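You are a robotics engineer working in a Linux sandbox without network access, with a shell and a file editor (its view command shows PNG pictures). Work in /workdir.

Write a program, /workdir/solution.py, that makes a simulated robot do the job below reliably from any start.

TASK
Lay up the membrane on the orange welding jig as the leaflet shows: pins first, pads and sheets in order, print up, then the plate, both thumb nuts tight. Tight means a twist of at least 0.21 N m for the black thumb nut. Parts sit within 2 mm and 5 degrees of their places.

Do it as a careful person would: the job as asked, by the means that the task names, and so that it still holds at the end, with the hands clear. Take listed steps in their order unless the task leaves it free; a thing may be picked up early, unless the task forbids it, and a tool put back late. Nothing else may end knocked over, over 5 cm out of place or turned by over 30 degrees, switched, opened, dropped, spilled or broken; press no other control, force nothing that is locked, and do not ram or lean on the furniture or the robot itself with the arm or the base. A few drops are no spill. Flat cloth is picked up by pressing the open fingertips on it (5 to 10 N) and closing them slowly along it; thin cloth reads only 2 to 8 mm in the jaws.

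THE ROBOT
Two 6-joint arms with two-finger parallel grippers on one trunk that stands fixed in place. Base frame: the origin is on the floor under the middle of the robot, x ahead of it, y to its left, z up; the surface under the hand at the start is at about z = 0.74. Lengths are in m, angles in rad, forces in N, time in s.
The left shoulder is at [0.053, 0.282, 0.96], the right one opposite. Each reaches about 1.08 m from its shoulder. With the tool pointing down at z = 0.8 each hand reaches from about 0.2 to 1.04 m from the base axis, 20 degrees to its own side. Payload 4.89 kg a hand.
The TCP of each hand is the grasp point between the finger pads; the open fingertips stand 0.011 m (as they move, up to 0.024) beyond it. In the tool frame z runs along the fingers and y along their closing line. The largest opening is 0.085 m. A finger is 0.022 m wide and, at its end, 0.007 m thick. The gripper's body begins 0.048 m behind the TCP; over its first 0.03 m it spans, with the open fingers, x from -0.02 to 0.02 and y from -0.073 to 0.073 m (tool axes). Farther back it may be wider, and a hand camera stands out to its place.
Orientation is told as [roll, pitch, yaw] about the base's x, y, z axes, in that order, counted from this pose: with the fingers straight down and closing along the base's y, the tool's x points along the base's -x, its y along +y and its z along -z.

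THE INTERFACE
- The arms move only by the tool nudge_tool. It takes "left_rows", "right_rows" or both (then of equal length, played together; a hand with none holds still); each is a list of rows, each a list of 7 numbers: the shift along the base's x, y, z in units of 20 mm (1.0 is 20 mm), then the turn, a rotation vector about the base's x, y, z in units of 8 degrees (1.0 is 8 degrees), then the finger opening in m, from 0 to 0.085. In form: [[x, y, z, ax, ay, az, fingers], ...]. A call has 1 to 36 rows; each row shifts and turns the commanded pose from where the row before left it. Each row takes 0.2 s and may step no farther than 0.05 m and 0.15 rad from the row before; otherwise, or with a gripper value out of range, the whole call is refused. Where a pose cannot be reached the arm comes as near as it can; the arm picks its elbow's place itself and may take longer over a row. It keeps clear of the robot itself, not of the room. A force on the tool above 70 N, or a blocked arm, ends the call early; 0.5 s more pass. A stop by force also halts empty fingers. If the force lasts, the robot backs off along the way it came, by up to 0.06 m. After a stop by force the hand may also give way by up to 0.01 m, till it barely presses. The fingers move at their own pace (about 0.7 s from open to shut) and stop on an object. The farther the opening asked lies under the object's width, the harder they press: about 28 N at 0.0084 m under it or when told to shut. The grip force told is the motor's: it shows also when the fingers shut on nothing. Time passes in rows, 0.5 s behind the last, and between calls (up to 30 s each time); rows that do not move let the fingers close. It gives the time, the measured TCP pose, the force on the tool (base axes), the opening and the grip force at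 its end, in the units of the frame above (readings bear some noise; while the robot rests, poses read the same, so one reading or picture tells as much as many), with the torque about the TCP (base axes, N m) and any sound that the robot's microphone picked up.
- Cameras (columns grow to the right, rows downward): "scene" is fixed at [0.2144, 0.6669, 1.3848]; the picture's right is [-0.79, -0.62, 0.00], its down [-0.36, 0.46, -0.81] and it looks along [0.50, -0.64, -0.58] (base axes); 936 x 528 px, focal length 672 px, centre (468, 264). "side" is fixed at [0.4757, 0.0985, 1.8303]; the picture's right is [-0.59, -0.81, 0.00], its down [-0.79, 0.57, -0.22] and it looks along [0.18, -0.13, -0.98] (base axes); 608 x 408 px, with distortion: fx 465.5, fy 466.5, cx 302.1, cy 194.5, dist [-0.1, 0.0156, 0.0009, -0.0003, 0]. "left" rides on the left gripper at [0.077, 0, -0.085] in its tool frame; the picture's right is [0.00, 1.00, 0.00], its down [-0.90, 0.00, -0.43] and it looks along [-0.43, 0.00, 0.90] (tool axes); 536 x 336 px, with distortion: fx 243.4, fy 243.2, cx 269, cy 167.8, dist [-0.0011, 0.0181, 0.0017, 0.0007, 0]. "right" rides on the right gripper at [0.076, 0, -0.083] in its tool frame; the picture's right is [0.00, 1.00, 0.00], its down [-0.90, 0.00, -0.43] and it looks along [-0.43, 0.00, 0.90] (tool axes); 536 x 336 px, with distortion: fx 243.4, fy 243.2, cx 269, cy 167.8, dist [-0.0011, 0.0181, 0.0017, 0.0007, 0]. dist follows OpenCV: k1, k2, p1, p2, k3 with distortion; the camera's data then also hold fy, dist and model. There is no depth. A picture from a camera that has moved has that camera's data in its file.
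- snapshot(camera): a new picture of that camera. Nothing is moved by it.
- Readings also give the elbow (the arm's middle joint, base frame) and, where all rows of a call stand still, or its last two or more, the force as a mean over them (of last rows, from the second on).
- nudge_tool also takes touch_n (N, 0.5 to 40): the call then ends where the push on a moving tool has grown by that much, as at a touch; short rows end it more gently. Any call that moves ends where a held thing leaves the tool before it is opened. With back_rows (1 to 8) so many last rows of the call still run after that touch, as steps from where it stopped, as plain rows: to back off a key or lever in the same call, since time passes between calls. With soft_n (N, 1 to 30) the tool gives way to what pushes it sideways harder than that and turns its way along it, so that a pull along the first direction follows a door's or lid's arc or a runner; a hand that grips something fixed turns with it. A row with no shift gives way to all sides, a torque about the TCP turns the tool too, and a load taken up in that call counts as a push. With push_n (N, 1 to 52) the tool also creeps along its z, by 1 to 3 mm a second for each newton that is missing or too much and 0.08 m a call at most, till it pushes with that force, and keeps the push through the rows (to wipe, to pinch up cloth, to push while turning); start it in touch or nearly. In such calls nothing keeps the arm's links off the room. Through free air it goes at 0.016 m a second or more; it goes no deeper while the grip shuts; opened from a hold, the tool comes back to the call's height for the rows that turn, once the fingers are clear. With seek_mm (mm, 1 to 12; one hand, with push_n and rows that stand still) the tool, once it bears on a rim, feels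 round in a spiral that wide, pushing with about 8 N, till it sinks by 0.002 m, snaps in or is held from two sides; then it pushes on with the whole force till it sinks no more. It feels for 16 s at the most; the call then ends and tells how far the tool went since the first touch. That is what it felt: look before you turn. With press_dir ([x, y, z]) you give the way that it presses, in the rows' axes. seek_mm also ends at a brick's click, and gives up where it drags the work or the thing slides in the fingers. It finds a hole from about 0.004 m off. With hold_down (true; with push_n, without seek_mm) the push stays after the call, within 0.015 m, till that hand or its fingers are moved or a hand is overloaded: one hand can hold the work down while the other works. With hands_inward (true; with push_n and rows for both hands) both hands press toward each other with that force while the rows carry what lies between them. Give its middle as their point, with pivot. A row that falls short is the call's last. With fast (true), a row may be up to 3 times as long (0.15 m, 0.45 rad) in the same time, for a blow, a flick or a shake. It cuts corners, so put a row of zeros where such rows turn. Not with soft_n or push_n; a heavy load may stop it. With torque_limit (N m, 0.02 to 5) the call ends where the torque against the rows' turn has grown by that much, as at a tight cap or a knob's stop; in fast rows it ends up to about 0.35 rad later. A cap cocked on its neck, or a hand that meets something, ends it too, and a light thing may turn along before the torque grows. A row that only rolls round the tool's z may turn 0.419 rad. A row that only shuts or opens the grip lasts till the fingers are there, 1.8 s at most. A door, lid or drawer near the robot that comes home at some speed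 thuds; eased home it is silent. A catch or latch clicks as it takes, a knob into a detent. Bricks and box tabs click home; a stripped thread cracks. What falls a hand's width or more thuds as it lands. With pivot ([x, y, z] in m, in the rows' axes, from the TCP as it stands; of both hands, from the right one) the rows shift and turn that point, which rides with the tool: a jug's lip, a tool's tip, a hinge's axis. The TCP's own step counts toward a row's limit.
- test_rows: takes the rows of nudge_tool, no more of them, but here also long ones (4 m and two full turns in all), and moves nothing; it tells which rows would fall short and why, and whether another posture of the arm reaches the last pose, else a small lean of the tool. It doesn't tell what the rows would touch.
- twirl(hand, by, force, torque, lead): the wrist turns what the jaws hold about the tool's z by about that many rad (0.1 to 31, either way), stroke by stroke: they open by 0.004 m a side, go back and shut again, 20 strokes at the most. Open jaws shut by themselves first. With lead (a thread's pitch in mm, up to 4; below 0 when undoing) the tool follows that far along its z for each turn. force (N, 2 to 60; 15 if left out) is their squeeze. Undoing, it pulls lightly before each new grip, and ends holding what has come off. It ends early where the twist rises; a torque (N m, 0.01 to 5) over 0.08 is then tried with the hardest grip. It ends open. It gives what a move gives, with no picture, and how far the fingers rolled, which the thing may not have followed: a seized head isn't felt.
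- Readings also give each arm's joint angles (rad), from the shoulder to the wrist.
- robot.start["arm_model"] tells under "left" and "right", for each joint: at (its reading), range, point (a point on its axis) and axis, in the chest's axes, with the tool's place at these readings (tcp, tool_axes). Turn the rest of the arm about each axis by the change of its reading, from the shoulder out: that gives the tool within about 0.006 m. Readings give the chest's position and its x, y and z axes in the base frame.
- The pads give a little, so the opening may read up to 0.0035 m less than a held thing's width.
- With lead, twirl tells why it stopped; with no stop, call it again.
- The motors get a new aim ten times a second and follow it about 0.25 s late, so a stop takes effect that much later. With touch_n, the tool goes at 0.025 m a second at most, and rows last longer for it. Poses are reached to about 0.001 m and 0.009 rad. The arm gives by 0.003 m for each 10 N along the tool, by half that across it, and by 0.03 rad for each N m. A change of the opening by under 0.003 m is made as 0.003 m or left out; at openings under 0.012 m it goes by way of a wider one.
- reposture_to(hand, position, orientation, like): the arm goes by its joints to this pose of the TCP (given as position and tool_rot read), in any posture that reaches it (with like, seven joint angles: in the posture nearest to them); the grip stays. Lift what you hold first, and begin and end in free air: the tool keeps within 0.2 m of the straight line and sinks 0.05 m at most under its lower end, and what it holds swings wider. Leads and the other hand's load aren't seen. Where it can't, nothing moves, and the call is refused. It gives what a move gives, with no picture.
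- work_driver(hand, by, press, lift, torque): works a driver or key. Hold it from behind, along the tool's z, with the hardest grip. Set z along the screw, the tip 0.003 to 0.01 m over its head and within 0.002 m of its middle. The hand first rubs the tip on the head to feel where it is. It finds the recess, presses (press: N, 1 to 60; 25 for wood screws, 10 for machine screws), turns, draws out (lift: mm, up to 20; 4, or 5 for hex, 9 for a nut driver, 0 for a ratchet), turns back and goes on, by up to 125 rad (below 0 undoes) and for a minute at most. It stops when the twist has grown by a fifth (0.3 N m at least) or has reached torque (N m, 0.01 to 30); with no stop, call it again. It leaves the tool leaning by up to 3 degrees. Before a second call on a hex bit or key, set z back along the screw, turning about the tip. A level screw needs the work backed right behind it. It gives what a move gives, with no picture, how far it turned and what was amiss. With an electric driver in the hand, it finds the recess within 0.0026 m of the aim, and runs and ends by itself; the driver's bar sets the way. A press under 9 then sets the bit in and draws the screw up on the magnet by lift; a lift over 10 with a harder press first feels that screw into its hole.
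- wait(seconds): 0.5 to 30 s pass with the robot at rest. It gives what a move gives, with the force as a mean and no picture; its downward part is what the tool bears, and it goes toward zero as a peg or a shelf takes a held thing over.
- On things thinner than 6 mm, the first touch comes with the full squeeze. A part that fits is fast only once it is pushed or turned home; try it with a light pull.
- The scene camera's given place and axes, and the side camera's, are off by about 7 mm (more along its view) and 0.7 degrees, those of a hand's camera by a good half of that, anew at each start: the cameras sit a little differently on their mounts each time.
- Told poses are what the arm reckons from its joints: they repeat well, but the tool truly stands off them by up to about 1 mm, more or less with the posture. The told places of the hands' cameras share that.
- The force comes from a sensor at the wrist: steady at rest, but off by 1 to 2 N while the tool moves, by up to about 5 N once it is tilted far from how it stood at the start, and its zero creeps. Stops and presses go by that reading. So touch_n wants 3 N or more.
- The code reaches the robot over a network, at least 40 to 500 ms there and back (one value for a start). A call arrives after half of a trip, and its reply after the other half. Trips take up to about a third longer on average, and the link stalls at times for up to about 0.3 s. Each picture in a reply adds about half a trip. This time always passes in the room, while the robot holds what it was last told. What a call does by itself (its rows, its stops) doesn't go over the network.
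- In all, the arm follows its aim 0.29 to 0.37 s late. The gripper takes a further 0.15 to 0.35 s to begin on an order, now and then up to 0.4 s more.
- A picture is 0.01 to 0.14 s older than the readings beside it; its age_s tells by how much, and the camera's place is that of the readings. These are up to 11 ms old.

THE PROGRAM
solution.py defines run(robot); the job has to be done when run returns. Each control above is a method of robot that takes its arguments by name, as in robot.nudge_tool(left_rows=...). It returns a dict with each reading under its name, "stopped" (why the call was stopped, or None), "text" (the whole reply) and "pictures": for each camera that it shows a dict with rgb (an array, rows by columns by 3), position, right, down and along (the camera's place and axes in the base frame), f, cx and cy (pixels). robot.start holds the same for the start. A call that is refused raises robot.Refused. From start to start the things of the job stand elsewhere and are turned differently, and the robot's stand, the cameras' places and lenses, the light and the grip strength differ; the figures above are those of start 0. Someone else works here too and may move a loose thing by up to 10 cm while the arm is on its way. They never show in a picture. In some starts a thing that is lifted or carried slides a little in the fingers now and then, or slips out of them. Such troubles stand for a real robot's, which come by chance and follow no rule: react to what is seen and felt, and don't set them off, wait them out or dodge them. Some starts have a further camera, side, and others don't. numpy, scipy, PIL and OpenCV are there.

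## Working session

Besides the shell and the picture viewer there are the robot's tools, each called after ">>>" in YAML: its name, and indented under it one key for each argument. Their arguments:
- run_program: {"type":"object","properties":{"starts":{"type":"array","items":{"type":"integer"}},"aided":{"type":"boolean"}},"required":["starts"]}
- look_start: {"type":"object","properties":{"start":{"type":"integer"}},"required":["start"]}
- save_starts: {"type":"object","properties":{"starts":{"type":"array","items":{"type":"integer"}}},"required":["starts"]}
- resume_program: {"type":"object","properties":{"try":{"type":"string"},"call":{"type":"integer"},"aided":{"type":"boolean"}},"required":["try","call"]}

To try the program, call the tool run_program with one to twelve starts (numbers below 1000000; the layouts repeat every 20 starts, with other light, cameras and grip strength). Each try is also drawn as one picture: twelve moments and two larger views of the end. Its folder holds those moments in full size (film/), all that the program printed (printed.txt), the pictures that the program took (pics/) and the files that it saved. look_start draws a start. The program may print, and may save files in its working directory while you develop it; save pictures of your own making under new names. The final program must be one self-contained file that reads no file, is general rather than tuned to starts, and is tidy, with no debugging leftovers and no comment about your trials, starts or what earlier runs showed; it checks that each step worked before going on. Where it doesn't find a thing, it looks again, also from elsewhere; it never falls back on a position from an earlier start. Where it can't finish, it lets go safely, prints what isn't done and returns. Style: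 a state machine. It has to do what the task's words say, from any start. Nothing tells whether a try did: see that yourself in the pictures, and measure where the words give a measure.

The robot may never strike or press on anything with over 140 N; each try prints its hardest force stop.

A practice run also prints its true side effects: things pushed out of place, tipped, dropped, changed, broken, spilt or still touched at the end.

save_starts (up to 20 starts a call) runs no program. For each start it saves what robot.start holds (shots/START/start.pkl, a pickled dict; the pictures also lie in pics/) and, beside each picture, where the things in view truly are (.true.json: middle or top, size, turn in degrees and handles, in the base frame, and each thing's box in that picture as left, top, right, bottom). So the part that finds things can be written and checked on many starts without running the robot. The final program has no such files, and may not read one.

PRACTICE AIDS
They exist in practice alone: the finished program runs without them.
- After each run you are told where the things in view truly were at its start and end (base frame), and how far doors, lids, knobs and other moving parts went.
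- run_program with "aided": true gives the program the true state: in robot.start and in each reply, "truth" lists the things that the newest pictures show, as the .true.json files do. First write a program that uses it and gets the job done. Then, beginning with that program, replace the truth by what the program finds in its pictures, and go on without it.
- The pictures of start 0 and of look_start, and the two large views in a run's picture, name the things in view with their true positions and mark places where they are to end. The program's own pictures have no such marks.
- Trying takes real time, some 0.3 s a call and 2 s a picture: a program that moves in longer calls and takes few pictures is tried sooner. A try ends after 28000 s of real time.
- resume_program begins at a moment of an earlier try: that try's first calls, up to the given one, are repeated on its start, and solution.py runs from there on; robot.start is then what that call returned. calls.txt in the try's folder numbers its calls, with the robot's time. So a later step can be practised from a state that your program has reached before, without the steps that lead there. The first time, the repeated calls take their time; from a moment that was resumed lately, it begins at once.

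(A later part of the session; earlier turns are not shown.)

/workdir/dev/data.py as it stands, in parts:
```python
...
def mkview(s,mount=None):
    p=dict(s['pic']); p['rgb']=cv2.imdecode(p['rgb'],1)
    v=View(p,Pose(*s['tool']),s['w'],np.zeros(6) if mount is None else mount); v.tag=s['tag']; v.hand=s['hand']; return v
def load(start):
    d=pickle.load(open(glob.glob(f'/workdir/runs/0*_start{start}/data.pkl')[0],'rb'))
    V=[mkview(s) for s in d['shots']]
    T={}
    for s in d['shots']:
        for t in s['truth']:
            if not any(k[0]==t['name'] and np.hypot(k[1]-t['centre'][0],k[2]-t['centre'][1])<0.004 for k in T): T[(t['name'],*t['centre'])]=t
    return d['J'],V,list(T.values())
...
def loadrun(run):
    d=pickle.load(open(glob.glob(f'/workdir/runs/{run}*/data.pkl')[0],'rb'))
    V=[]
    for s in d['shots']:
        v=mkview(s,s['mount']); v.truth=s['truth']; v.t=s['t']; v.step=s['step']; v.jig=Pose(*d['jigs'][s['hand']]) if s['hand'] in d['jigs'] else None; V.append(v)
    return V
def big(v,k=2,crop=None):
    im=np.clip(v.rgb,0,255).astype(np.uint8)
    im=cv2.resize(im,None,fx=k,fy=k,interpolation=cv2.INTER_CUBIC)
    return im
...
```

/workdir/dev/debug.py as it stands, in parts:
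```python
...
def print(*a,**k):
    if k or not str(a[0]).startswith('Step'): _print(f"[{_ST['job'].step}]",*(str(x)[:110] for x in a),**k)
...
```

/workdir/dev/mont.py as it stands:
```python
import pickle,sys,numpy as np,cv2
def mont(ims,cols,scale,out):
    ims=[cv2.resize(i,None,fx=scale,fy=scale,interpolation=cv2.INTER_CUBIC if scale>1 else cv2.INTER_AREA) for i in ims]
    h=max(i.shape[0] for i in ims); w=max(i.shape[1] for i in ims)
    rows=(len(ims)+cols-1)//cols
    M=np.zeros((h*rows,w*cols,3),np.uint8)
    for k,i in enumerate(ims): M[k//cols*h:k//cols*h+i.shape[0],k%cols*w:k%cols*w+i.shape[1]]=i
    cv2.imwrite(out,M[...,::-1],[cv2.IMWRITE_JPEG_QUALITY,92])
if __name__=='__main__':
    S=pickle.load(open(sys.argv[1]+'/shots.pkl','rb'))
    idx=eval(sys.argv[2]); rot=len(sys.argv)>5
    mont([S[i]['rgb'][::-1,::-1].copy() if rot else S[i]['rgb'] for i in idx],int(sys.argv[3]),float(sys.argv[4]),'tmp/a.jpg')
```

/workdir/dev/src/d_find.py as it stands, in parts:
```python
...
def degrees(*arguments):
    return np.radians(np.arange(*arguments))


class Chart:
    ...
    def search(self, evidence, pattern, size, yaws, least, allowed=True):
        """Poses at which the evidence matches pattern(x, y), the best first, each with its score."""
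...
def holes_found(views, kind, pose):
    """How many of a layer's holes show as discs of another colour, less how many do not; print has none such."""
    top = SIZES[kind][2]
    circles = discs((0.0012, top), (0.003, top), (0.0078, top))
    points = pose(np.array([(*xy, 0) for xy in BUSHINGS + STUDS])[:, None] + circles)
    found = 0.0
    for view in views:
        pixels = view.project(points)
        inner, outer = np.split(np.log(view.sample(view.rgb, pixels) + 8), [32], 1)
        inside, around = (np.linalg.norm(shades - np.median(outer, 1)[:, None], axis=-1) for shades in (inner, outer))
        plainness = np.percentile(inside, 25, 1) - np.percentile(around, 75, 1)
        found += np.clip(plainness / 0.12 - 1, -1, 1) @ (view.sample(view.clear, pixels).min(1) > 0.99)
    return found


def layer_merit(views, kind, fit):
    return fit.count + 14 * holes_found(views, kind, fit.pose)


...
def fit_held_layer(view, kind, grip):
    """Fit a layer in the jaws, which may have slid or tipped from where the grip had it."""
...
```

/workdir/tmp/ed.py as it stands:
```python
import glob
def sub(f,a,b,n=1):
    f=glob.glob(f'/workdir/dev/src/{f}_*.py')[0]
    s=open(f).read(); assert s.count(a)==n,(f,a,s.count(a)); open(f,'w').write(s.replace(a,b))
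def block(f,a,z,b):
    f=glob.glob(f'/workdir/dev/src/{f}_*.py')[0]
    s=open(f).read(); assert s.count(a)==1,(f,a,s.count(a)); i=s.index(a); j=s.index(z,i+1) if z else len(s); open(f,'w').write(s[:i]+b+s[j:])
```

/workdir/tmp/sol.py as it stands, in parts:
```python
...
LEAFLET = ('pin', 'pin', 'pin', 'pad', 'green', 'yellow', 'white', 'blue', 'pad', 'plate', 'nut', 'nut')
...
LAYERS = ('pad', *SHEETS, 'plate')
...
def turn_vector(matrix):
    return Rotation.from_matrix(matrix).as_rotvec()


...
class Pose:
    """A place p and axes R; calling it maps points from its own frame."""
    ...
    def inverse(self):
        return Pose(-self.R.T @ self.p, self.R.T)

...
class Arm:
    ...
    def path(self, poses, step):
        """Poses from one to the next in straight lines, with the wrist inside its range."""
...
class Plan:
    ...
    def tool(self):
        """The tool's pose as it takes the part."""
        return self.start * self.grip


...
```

```bash
cd /workdir; cat > tmp/e_2.py <<'E'
from ed import *
sub('d','''    """How many of a layer's holes show as discs of another colour, less how many do not; print has none such."""''','''    """How many of a layer's holes show as plain discs of another colour, which its print does not."""''')
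sub('d','np.clip(plainness / 0.12 - 1, -1, 1)','np.clip(plainness / 0.12 - 1, 0, 1)')
sub('d','fit.count + 14 * holes_found','fit.count + 20 * holes_found')
E
cd tmp && python3 e_2.py && cd .. && cat > tmp/z2.py <<'E'
from data import *
import os,sys,re
for d in sys.argv[1:]:
    d=glob.glob(f'/workdir/runs/{d}*')[0]
    D=pickle.load(open(d+'/data.pkl','rb'))['shots']
    L=open(d+'/log.txt').read()
    old={int(m[1]):(float(m[2]),np.array(m[3].split(),float),np.array(m[4].split(),float)) for m in re.finditer(r'look #(\d+)\n   inhand share (\S+) n \d+ d \[(.*?)\] rot \[(.*?)\]',L)}
    n=0
    for k,s in enumerate(D):
        kind=LEAFLET[s['step']]
        if s['held'] and kind in LAYERS and s['tag'] in('carry_layer','lay_layer'):
            v=mkview(s,s['mount']); held=Pose(*s['held']); f=fit_held_layer(v,kind,held); c=held*v.tool.inverse()*f.pose; n+=1
            o=old[k]; r=np.degrees(turn_vector(c.R))
            if np.abs(c.p*1000-o[1]).max()>0.8 or np.abs(r-o[2]).max()>0.7 or abs(c.p[1])>0.003 or f.share<0.55:
                print(os.path.basename(d),k,kind,s['tag'],'off',round(held.p[1]*1000),'n',f.count,round(f.share,2),'holes',round(holes_found([v],kind,f.pose),1),(c.p*1000).round(1),r.round(1),'old',o,flush=True)
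    print(os.path.basename(d),n,'done',flush=True)
E
(tmp/py tmp/z2.py 026_start211 026_start212 026_start213 026_start214 026_start215 022_start200 022_start201 022_start202 022_start203 022_start204 > tmp/z2a.txt 2>&1 &) ; sleep 5; (tmp/py tmp/z2.py 026_start216 026_start217 026_start218 026_start219 022_start205 022_start206 022_start207 022_start208 022_start209 > tmp/z2b.txt 2>&1 &); ls runs | tail -40; cat dev/inj2.py
```

```text
019_start121
019_start125
019_start126
019_start129
019_start132
019_start139
020_start139
021_start141
021_start142
021_start143
021_start147
021_start151
021_start152
021_start153
021_start154
021_start155
021_start157
022_start200
022_start201
022_start202
022_start203
022_start204
022_start205
022_start206
022_start207
022_start208
022_start209
023_start201
024_start201
025_start201
026_start210
026_start211
026_start212
026_start213
026_start214
026_start215
026_start216
026_start217
026_start218
026_start219

# forced drops of layers beside the jig; ends before the nuts
_carry_layer=Job.carry_layer
def carry_layer(self):
    plan=self.plan; rng=_DROP['rng']; kind=plan.part.kind
    if self.tries<2 and rng.random()<{'plate':1.0,'pad':0.7}.get(kind,0.45):
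        x=-rng.uniform(0.04,0.11) if kind in SHEETS or rng.random()<0.5 else rng.uniform(0.04,0.085)
        pose=Pose.flat(x,rng.uniform(-.07,.07),0.075,rng.uniform(-.15,.15)); tool=plan.arm.jig*pose*plan.held
        if plan.arm.reaches(tool):
            self.carry(tool); plan.arm.go(tool); o=plan.arm.opening
            plan.arm.jaws(plan.width+0.008); plan.arm.jaws(o); _DROP['n']+=1
            _log('!! INJECT',kind,'at',pose.p.round(3)); raise Trouble('forced drop')
    return _carry_layer(self)
Job.carry_layer=carry_layer
_choose=Job.choose
def choose(self): return self.finish if self.step==10 else _choose(self)
Job.choose=choose
```

```bash
cd /workdir; grep -nE '^==|!!|plan|parts|slid|confirm|feel' runs/026_start212/log.txt | sed -n '/step 9/,$p' | cut -c1-220 | head -70; ls runs/026_start212 runs/026_start212/film
```

```text
435:== 610 step 9 choose
436:   plan plate [0.7993 0.0248 0.7423] tilt 0 yaw -6 left c1.1 o0.058 g[-0.  0. 23.] ang[-96.   0.   0.] -> seat [0.619 0.017 0.777] ang[-90.   0.   0.]  cpu 0.3
437:== 610 step 9 inspect
444:   confirm True 3 plate [0.7993 0.0248 0.7423] tilt 0 yaw -6 -> plate [0.7984 0.0254 0.7438] tilt 0 yaw -7 score 1.00 
445:   plan plate [0.7984 0.0254 0.7438] tilt 0 yaw -7 left c1.1 o0.058 g[-0.  0. 23.] ang[-97.   0.   0.] -> seat [0.619 0.017 0.777] ang[-90.   0.   0.]  cpu 0.4
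446:== 618 step 9 pick
451:== 626 step 9 carry_layer
454:!! TROUBLE carry_layer the left arm was stopped in row 6 (left hand): the held thing left the tool; the commanded pose is now the measured one
455:== 632 step 9 recover
459:== 636 step 9 search
472:   parts ['plate [ 0.7    -0.033   0.7507] tilt 16 yaw 0 '] missing [] cpu 7.4
473:== 651 step 9 choose
474:   plan plate [ 0.7    -0.033   0.7507] tilt 16 yaw 0 NO GRIP  cpu 5.8
475:== 651 step 9 find_edge
479:   feel find_edge plate -0.1
483:   feel find_edge plate -6.3
487:   feel find_edge plate -0.0
491:   feel find_edge plate -0.2
495:   feel find_edge plate -5.9
499:   feel find_edge plate -6.1
500:== 711 step 9 slide
506:   slid to plate [ 0.7    -0.053   0.7507] tilt 16 yaw 0 edge 0.284
507:== 724 step 9 search
521:   parts ['plate [ 0.6992 -0.034   0.751 ] tilt 16 yaw 0 '] missing [] cpu 1.6
522:== 739 step 9 choose
523:   plan plate [ 0.6992 -0.034   0.751 ] tilt 16 yaw 0 NO GRIP  cpu 6.2
524:== 739 step 9 slide
530:   slid to plate [ 0.6992 -0.014   0.751 ] tilt 16 yaw 0 edge 0.284
531:== 757 step 9 search
545:   parts ['plate [ 0.6992 -0.0228  0.7511] tilt 16 yaw -180 '] missing [] cpu 0.3
546:== 773 step 9 choose
547:   plan plate [ 0.6992 -0.0228  0.7511] tilt 16 yaw -180 NO GRIP  cpu 6.1
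548:== 773 step 9 slide
554:   slid to plate [ 0.6993 -0.0428  0.7511] tilt 16 yaw -180 edge 0.284
555:== 794 step 9 search
569:   parts ['plate [ 0.699  -0.0235  0.7511] tilt 16 yaw 0 '] missing [] cpu 1.7
570:== 814 step 9 choose
571:   plan plate [ 0.699  -0.0235  0.7511] tilt 16 yaw 0 NO GRIP  cpu 6.4
572:== 814 step 9 slide
578:   slid to plate [ 0.699  -0.0035  0.7511] tilt 16 yaw 0 edge 0.284
579:== 833 step 9 search
593:   parts ['plate [ 0.6991 -0.0228  0.7511] tilt 16 yaw 0 '] missing [] cpu 1.5
594:== 848 step 9 choose
595:   plan plate [ 0.6991 -0.0228  0.7511] tilt 16 yaw 0 NO GRIP  cpu 6.4
596:== 848 step 9 slide
597:!! TROUBLE slide the plate can be neither gripped nor slid
598:== 848 step 9 recover
599:== 848 step 9 search
612:   parts ['plate [ 0.6991 -0.0229  0.751 ] tilt 16 yaw 0 '] missing [] cpu 0.3
613:== 869 step 9 choose
614:   plan plate [ 0.6991 -0.0229  0.751 ] tilt 16 yaw 0 NO GRIP  cpu 6.8
615:== 869 step 9 slide
616:!! TROUBLE slide the plate can be neither gripped nor slid
617:== 869 step 9 recover
618:== 869 step 9 search
631:   parts ['plate [ 0.699  -0.0229  0.751 ] tilt 16 yaw 0 '] missing [] cpu 0.3
632:== 889 step 9 choose
633:   plan plate [ 0.699  -0.0229  0.751 ] tilt 16 yaw 0 NO GRIP  cpu 6.1
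634:== 889 step 9 slide
635:!! TROUBLE slide the plate can be neither gripped nor slid
636:== 889 step 9 recover
637:== 889 step 9 search
650:   parts ['plate [ 0.699  -0.0229  0.7512] tilt 16 yaw 0 '] missing [] cpu 0.3
651:== 908 step 9 choose
652:   plan plate [ 0.699  -0.0229  0.7512] tilt 16 yaw 0 NO GRIP  cpu 6.5
653:== 908 step 9 slide
654:!! TROUBLE slide the plate can be neither gripped nor slid
655:== 908 step 9 recover
656:== 908 step 9 search
669:   parts ['plate [ 0.6991 -0.0228  0.7509] tilt 16 yaw 0 '] missing [] cpu 0.3
runs/026_start212:
calls.txt
data.pkl
film
film.png
log.txt
pics
printed.txt
solution.py

runs/026_start212/film:
00_0s.png
01_34s.png
02_59s.png
03_94s.png
04_163s.png
05_238s.png
06_307s.png
07_426s.png
08_586s.png
09_762s.png
10_846s.png
11_961s.png
```

```bash
cd /workdir; cat > tmp/z3.py <<'E'
from data import *
V=loadrun('026_start212')
ks=[k for k,v in enumerate(V) if v.tag=='search'][:6]; print(ks)
im=np.vstack([np.hstack([big(V[k],1) for k in ks[i:i+3]]) for i in (0,3)])
cv2.imwrite('/workdir/tmp/y1.png',im[...,::-1])
E
tmp/py tmp/z3.py; sed -n 446,458p runs/026_start212/log.txt | cut -c1-330; sed -n 500,506p runs/026_start212/log.txt | cut -c1-330;  sed -n 524,530p runs/026_start212/log.txt | cut -c1-330; grep -n -E ' 6[2-5][0-9]\.' runs/026_start212/calls.txt | head -30; head -5 runs/026_start212/calls.txt
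```

```text
[88, 89, 90, 91, 92, 93]
== 618 step 9 pick
   620 l nudge_tool n=2 {} p=[0.7987, 0.025, 0.8352] rot=[0.001, 0.003, -1.691] F=[0.4, 0.3, -0.1] T=[-0.04, 0.09, 0.02] w=0.0584 0.1 
   622 l nudge_tool n=3 {} p=[0.7984, 0.0251, 0.7748] rot=[0.0, 0.003, -1.691] F=[0.5, 0.0, -0.3] T=[-0.01, 0.09, 0.0] w=0.0584 0.2 
   625 l nudge_tool n=9 {'touch_n': 5.0} p=[0.7986, 0.0248, 0.7628] rot=[0.001, 0.003, -1.691] F=[0.5, 0.3, -0.1] T=[-0.04, 0.09, 0.03] w=0.0584 0.0 
   626 l nudge_tool n=3 {} p=[0.7985, 0.0249, 0.7632] rot=[0.001, 0.001, -1.691] F=[-0.2, 0.7, 1.1] T=[-0.04, 0.05, 0.04] w=0.0502 20.2 
== 626 step 9 carry_layer
   629 l nudge_tool n=9 {} p=[0.7982, 0.0256, 0.8542] rot=[-0.002, 0.002, -1.691] F=[0.8, -0.3, -2.6] T=[0.17, 0.13, -0.01] w=0.0502 20.6 
   632 l nudge_tool n=9 {} p=[0.674, 0.0195, 0.8542] rot=[-0.002, 0.003, -1.609] F=[0.9, -0.4, -0.6] T=[0.06, 0.16, 0.01] w=0.0403 0.1 stopped in row 6 (left hand): the held thing left the tool; the commanded pose is now the measured one
!! TROUBLE carry_layer the left arm was stopped in row 6 (left hand): the held thing left the tool; the commanded pose is now the measured one
== 632 step 9 recover
   633 l nudge_tool n=3 {} p=[0.6739, 0.0193, 0.8543] rot=[-0.004, 0.003, -1.611] F=[0.5, -0.4, -0.3] T=[0.04, 0.1, 0.02] w=0.0403 0.1 
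   635 l nudge_tool n=3 {} p=[0.6739, 0.0193, 0.8543] rot=[-0.004, 0.003, -1.611] F=[0.5, -0.5, -0.4] T=[0.07, 0.09, 0.02] w=0.0584 0.0 
   636 l nudge_tool n=1 {} p=[0.6739, 0.0193, 0.8543] rot=[-0.004, 0.003, -1.611] F=[0.8, -0.4, -0.4] T=[0.05, 0.14, 0.02] w=0.0584 0.1 
== 711 step 9 slide
   715 l nudge_tool n=13 {} p=[0.6987, -0.033, 0.8034] rot=[-0.003, 0.0, 0.005] F=[1.0, -0.1, 0.2] T=[0.01, 0.15, 0.02] w=0.0 17.8 
   718 l nudge_tool n=16 {'touch_n': 4.0} p=[0.6989, -0.0333, 0.7818] rot=[-0.003, 0.0, 0.007] F=[0.3, 0.0, 0.3] T=[-0.01, 0.1, 0.02] w=0.0 17.9 stopped in row 12 (left hand): the force on the tool changed by as much as was asked; the commanded pose now lies on the row's line, as far along as the tool got
   720 l nudge_tool n=4 {'push_n': 8} p=[0.699, -0.0333, 0.7817] rot=[-0.004, -0.004, 0.007] F=[-2.1, 1.5, 7.8] T=[0.04, 0.07, 0.06] w=0.0 12.7 
   722 l nudge_tool n=6 {'push_n': 8} p=[0.699, -0.0521, 0.7814] rot=[0.004, 0.002, -0.002] F=[-0.9, 4.0, 6.3] T=[0.06, 0.08, 0.05] w=0.0 12.0 
   724 l nudge_tool n=3 {} p=[0.6984, -0.0533, 0.8316] rot=[0.004, 0.002, -0.002] F=[0.5, -0.1, -0.4] T=[0.01, 0.07, 0.01] w=0.0 17.3 
   slid to plate [ 0.7    -0.053   0.7507] tilt 16 yaw 0 edge 0.284
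== 739 step 9 slide
   749 l nudge_tool n=5 {} p=[0.6983, -0.0335, 0.8045] rot=[-0.006, 0.002, 0.005] F=[0.7, -0.5, -0.1] T=[0.06, 0.12, 0.02] w=0.0 16.6 
   752 l nudge_tool n=16 {'touch_n': 4.0} p=[0.6981, -0.034, 0.7814] rot=[-0.004, 0.002, 0.005] F=[0.7, -0.2, 1.0] T=[0.05, 0.15, 0.02] w=0.0 17.0 stopped in row 10 (left hand): the force on the tool changed by as much as was asked; the commanded pose now lies on the row's line, as far along as the tool got
   754 l nudge_tool n=4 {'push_n': 8} p=[0.698, -0.0341, 0.7813] rot=[-0.004, -0.005, 0.005] F=[-1.6, 1.6, 8.1] T=[0.05, 0.17, 0.04] w=0.0 12.3 
   756 l nudge_tool n=6 {'push_n': 8} p=[0.6985, -0.0165, 0.7814] rot=[-0.003, -0.006, 0.0] F=[-1.7, -4.7, 8.0] T=[-0.05, 0.05, -0.03] w=0.0 11.9 
   757 l nudge_tool n=3 {} p=[0.6986, -0.0142, 0.8304] rot=[-0.003, -0.006, 0.0] F=[0.5, -0.3, -0.4] T=[0.05, 0.08, 0.0] w=0.0 16.7 
   slid to plate [ 0.6992 -0.014   0.751 ] tilt 16 yaw 0 edge 0.284
310:310 620.3 s nudge_tool
311:311 621.8 s nudge_tool
312:312 624.6 s nudge_tool
313:313 626.5 s nudge_tool
314:314 629.3 s nudge_tool
315:315 631.5 s nudge_tool
316:316 633.1 s nudge_tool
317:317 635.4 s nudge_tool
318:318 636.5 s nudge_tool
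319:319 640.2 s nudge_tool
320:320 640.6 s snapshot
321:321 642.5 s nudge_tool
322:322 642.9 s snapshot
323:323 644.8 s nudge_tool
324:324 645.1 s snapshot
325:325 647.0 s nudge_tool
326:326 647.4 s snapshot
327:327 649.1 s nudge_tool
328:328 649.6 s snapshot
329:329 651.3 s nudge_tool
330:330 651.7 s snapshot
1 1.4 s nudge_tool
2 1.7 s snapshot
3 3.2 s nudge_tool
4 3.6 s snapshot
5 6.5 s nudge_tool
```

View /workdir/tmp/y1.png

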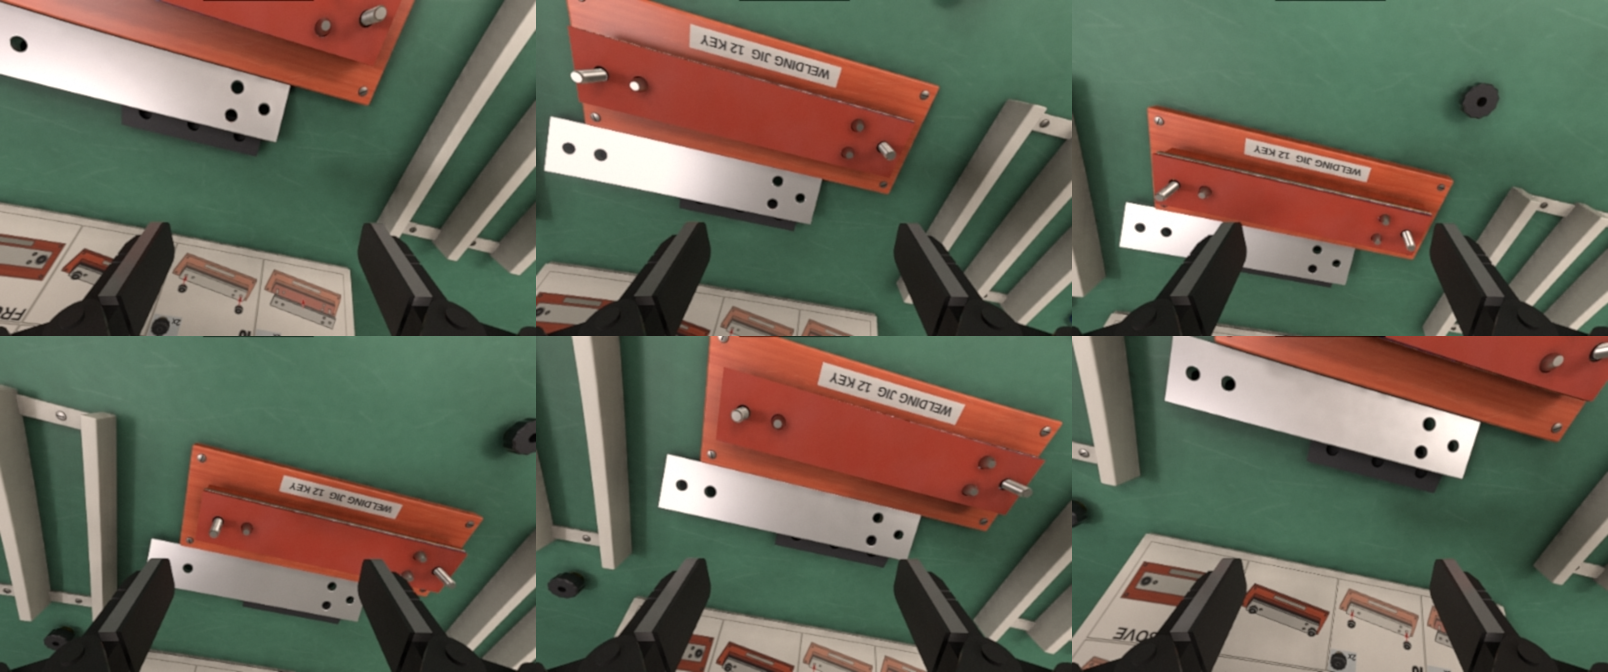

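```bash
cd /workdir; cat > tmp/z4.py <<'E'
import glob,re,os
for d in sorted(glob.glob('/workdir/runs/0[12]*')):
    if not os.path.exists(d+'/log.txt'): continue
    L=open(d+'/log.txt').read().split('\n')
    J=[l for l in L if l.startswith('   cal [')]
    if not J: continue
    j=[float(x) for x in re.search(r'array\(\[(.*?)\]',J[0])[1].split(',')]
    step=None; inj=False; last=None
    for i,l in enumerate(L):
        m=re.match(r'== (\d+) step (\d+) (\w+)',l)
        if m: step=int(m[2]); state=m[3]
        if 'INJECT' in l: inj=True
        if l.startswith('!! TROUBLE') and ('left the tool' in l or 'not in the jaws' in l or 'INJECT' in l or 'forced' in l):
            if 3<=step<=9:
                nxt=[x for x in L[i:i+60] if x.startswith('   plan')][:1]
                m=nxt and re.search(r'plan (\w+) \[(.*?)\] tilt (\S+) yaw (\S+) (.{0,22})',nxt[0])
                if m:
                    p=[float(x) for x in m[2].split()]
                    print(os.path.basename(d),step,state,'INJ' if inj else 'nat',m[1],'rel %.3f %.3f %.3f'%(p[0]-j[0],p[1]-j[1],p[2]-j[2]),'tilt',m[3],'yaw',m[4],m[5])
            inj=False
E
python3 tmp/z4.py | awk '$5=="plate" || /NO GRIP/' 
```

```text
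019_start104 6 lay_layer INJ white rel 0.001 0.000 0.033 tilt 1 yaw 0 NO GRIP truth [0.771, 
019_start104 9 carry_layer INJ plate rel 0.181 0.020 0.005 tilt 1 yaw -3 left c3.2 o0.064 g[ 0.
019_start108 6 lay_layer INJ white rel -0.001 0.001 0.035 tilt 0 yaw 0 NO GRIP truth [0.62, -
019_start108 8 lay_layer INJ pad rel -0.001 0.001 0.038 tilt 0 yaw 1 NO GRIP truth [0.62, -
019_start116 9 carry_layer nat plate rel 0.191 -0.011 0.005 tilt 0 yaw 5 left c1.4 o0.064 g[ 0.
019_start121 9 carry_layer INJ plate rel 0.193 0.052 0.005 tilt 0 yaw -3 left c1.1 o0.064 g[-0.
019_start125 5 carry_layer INJ yellow rel -0.000 0.000 0.033 tilt 0 yaw 0 NO GRIP truth [0.72, 0
019_start125 8 lay_layer INJ pad rel 0.000 0.000 0.037 tilt 0 yaw 0 NO GRIP truth [0.72, 0
019_start126 5 carry_layer INJ yellow rel 0.000 0.000 0.033 tilt 0 yaw -0 NO GRIP truth [0.77, -
019_start129 9 carry_layer INJ plate rel 0.158 0.015 0.004 tilt 1 yaw -1 left c4.1 o0.064 g[ 0.
019_start132 6 carry_layer INJ white rel -0.000 -0.001 0.034 tilt 0 yaw 0 NO GRIP truth [0.62, 0
021_start151 9 carry_layer INJ plate rel 0.073 0.033 0.016 tilt 0 yaw -0 left c5.2 o0.059 g[-0.
021_start151 9 pick nat plate rel 0.066 0.033 0.013 tilt 20 yaw 0 right c7.9 o0.059 g[-0
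021_start151 9 lay_layer nat plate rel 0.008 0.011 0.054 tilt 6 yaw 14 left c1.1 o0.064 g[-0.
022_start203 9 carry_layer nat plate rel 0.170 0.012 0.005 tilt 1 yaw 1 left c3.7 o0.064 g[ 0.
022_start205 9 carry_layer nat plate rel 0.153 0.031 0.005 tilt 0 yaw 3 left c3.0 o0.064 g[-0.
026_start210 9 carry_layer nat plate rel 0.165 0.018 0.004 tilt 1 yaw -1 left c3.5 o0.064 g[-0.
026_start212 9 carry_layer nat plate rel 0.081 -0.050 0.011 tilt 16 yaw 0 NO GRIP  cpu 5.8
026_start216 9 carry_layer nat plate rel 0.099 0.000 0.015 tilt 1 yaw -10 right c1.3 o0.064 g[ 0
```

```bash
cd /workdir; python3 tmp/z4.py | grep -v -E 'plate rel' | grep -E '^02[126]' | cut -c1-120; for r in 022_start203 022_start205 026_start210 026_start216 019_start116; do echo $r; awk '/step 9 pick/{f=1} f{print} /step 9 recover/{exit}' runs/$r/log.txt | cut -c1-210 | tail -8; done; cat tmp/z2a.txt tmp/z2b.txt
```

```text
021_start152 3 carry_layer INJ pad rel 0.055 -0.253 0.030 tilt 0 yaw -1 right c2.3 o0.064 g[  
022_start200 3 carry_layer nat pad rel 0.062 0.297 0.030 tilt 0 yaw 1 left c1.8 o0.064 g[-0.
022_start208 3 lay_layer nat pad rel -0.000 0.010 0.061 tilt 0 yaw 0 right c0.7 o0.064 g[ -
026_start210 5 carry_layer nat yellow rel 0.083 0.253 0.029 tilt 0 yaw 2 left c2.1 o0.064 g[-0.
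026_start216 4 carry_layer nat green rel 0.146 -0.276 0.030 tilt 1 yaw -0 right c2.2 o0.064 g[-0
026_start216 8 carry_layer nat pad rel 0.063 -0.287 0.031 tilt 0 yaw -0 left c1.6 o0.064 g[-0.
022_start203
   649 r nudge_tool n=3 {} p=[0.9411, -0.027, 0.8357] rot=[-0.001, 0.803, -1.553] F=[-1.2, -1.2, -1.7] T=[0.29, -0.18, -0.15] w=0.064 0.1 
   650 r nudge_tool n=3 {} p=[0.941, -0.0282, 0.7781] rot=[-0.002, 0.805, -1.555] F=[-1.4, -0.8, -1.5] T=[0.26, -0.21, -0.15] w=0.064 0.1 
   653 r nudge_tool n=10 {'touch_n': 5.0} p=[0.9412, -0.0281, 0.766] rot=[-0.002, 0.805, -1.553] F=[-1.0, -1.2, -1.4] T=[0.28, -0.16, -0.08] w=0.064 0.2 
   655 r nudge_tool n=3 {} p=[0.9412, -0.0282, 0.7661] rot=[-0.002, 0.805, -1.555] F=[-2.4, -1.6, -1.8] T=[0.35, -0.27, -0.15] w=0.0501 21.0 
== 655 step 9 carry_layer
   657 r nudge_tool n=9 {} p=[0.9416, -0.028, 0.8313] rot=[0.0, 0.803, -1.553] F=[-1.6, -1.4, -2.1] T=[0.37, -0.22, -0.19] w=0.04 0.0 stopped in row 6 (right hand): the held thing left the tool; the commanded p
!! TROUBLE carry_layer the right arm was stopped in row 6 (right hand): the held thing left the tool; the commanded pose is now the measured one
== 657 step 9 recover
022_start205
   565 l nudge_tool n=2 {} p=[0.8866, 0.0549, 0.836] rot=[0.0, 0.197, 1.678] F=[1.3, 1.0, 0.8] T=[-0.06, 0.17, -0.03] w=0.0638 0.1 
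   566 l nudge_tool n=3 {} p=[0.8867, 0.0548, 0.7775] rot=[0.0, 0.199, 1.678] F=[1.9, 1.0, 1.2] T=[-0.03, 0.26, -0.05] w=0.0638 0.0 
   568 l nudge_tool n=9 {'touch_n': 5.0} p=[0.8867, 0.0545, 0.7667] rot=[0.0, 0.197, 1.678] F=[1.6, 0.5, 0.9] T=[0.0, 0.19, -0.04] w=0.0638 0.1 
   570 l nudge_tool n=3 {} p=[0.8866, 0.0547, 0.7675] rot=[-0.003, 0.197, 1.676] F=[0.7, 1.4, 3.4] T=[0.0, 0.16, -0.09] w=0.0502 20.9 
== 570 step 9 carry_layer
   572 l nudge_tool n=9 {} p=[0.8863, 0.0547, 0.825] rot=[0.002, 0.192, 1.677] F=[1.4, 0.8, 0.2] T=[-0.04, 0.18, -0.07] w=0.0399 0.0 stopped in row 6 (left hand): the held thing left the tool; the commanded pos
!! TROUBLE carry_layer the left arm was stopped in row 6 (left hand): the held thing left the tool; the commanded pose is now the measured one
== 572 step 9 recover
026_start210
   1270 l nudge_tool n=2 {} p=[0.9403, 0.1386, 0.8365] rot=[0.002, 0.349, 1.564] F=[-1.1, 0.4, -0.1] T=[-0.04, -0.16, 0.1] w=0.0644 0.2 
   1271 l nudge_tool n=3 {} p=[0.9404, 0.1385, 0.7774] rot=[0.002, 0.349, 1.564] F=[-1.1, 0.7, -0.3] T=[-0.07, -0.17, 0.08] w=0.0644 0.0 
   1274 l nudge_tool n=10 {'touch_n': 5.0} p=[0.9405, 0.1382, 0.7649] rot=[0.002, 0.349, 1.564] F=[-0.2, 0.3, -0.3] T=[-0.02, -0.04, 0.05] w=0.0644 0.0 
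   1276 l nudge_tool n=3 {} p=[0.9404, 0.1382, 0.7648] rot=[0.003, 0.349, 1.564] F=[-1.1, 0.1, 0.4] T=[0.08, -0.11, 0.11] w=0.0502 37.3 
== 1276 step 9 carry_layer
   1277 l nudge_tool n=9 {} p=[0.9401, 0.1382, 0.8255] rot=[-0.002, 0.349, 1.564] F=[-0.3, 0.9, 0.4] T=[-0.07, -0.05, 0.04] w=0.0403 0.1 stopped in row 6 (left hand): the held thing left the tool; the commanded
!! TROUBLE carry_layer the left arm was stopped in row 6 (left hand): the held thing left the tool; the commanded pose is now the measured one
== 1277 step 9 recover
026_start216
   600 l nudge_tool n=3 {} p=[0.8607, 0.1057, 0.7742] rot=[-0.003, -0.002, -1.51] F=[0.6, 0.4, 0.4] T=[-0.07, 0.07, 0.01] w=0.0639 0.1 
   603 l nudge_tool n=9 {'touch_n': 5.0} p=[0.8607, 0.1057, 0.7628] rot=[-0.002, -0.002, -1.51] F=[0.2, 0.4, 0.3] T=[-0.09, 0.05, 0.01] w=0.0639 0.1 
   605 l nudge_tool n=3 {} p=[0.8606, 0.1057, 0.763] rot=[-0.003, -0.002, -1.51] F=[0.5, 0.0, 0.2] T=[0.05, 0.09, 0.02] w=0.05 28.9 
== 605 step 9 carry_layer
   607 l nudge_tool n=9 {} p=[0.8612, 0.1057, 0.8538] rot=[-0.003, -0.002, -1.51] F=[0.4, 0.4, -2.8] T=[-0.06, 0.09, 0.01] w=0.05 28.9 
   609 l nudge_tool n=10 {} p=[0.7291, 0.113, 0.8541] rot=[0.007, 0.003, -1.555] F=[0.4, 0.5, 0.4] T=[-0.08, 0.06, 0.0] w=0.0401 0.1 stopped in row 7 (left hand): the held thing left the tool; the commanded pos
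!! TROUBLE carry_layer the left arm was stopped in row 7 (left hand): the held thing left the tool; the commanded pose is now the measured one
== 609 step 9 recover
019_start116
   859 l nudge_tool n=2 {} p=[0.861, 0.1073, 0.835] rot=[-0.004, 0.0, -1.508] F=[-0.2, 0.3, 0.5] T=[-0.06, 0.0, 0.0] w=0.064 0.1 
   861 l nudge_tool n=3 {} p=[0.8607, 0.1077, 0.776] rot=[-0.004, 0.0, -1.508] F=[-0.1, 0.2, 0.5] T=[-0.02, 0.0, 0.0] w=0.064 0.1 
   863 l nudge_tool n=5 {'touch_n': 5.0} p=[0.8606, 0.1076, 0.7641] rot=[-0.004, 0.0, -1.508] F=[-0.1, -0.4, 0.5] T=[0.03, 0.0, 0.01] w=0.064 0.0 
   866 l nudge_tool n=3 {} p=[0.8606, 0.1076, 0.7642] rot=[-0.003, 0.0, -1.499] F=[0.1, -0.2, 0.5] T=[-0.01, 0.01, 0.05] w=0.05 28.4 
== 866 step 9 carry_layer
   868 l nudge_tool n=9 {} p=[0.8608, 0.1077, 0.8348] rot=[-0.002, 0.0, -1.499] F=[-0.2, 0.1, -0.6] T=[-0.03, 0.0, -0.01] w=0.04 0.1 stopped in row 7 (left hand): the held thing left the tool; the commanded pos
!! TROUBLE carry_layer the left arm was stopped in row 7 (left hand): the held thing left the tool; the commanded pose is now the measured one
== 868 step 9 recover
026_start211 41 pad lay_layer off -33 n 54 0.51 holes 2.0 [-0.4 -0.1 -0.5] [-0.2 -0.   0.1] old (0.51, array([-0.4, -0.1, -0.5]), array([-0.16, -0.02,  0.14]))
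026_start216 29 done
```

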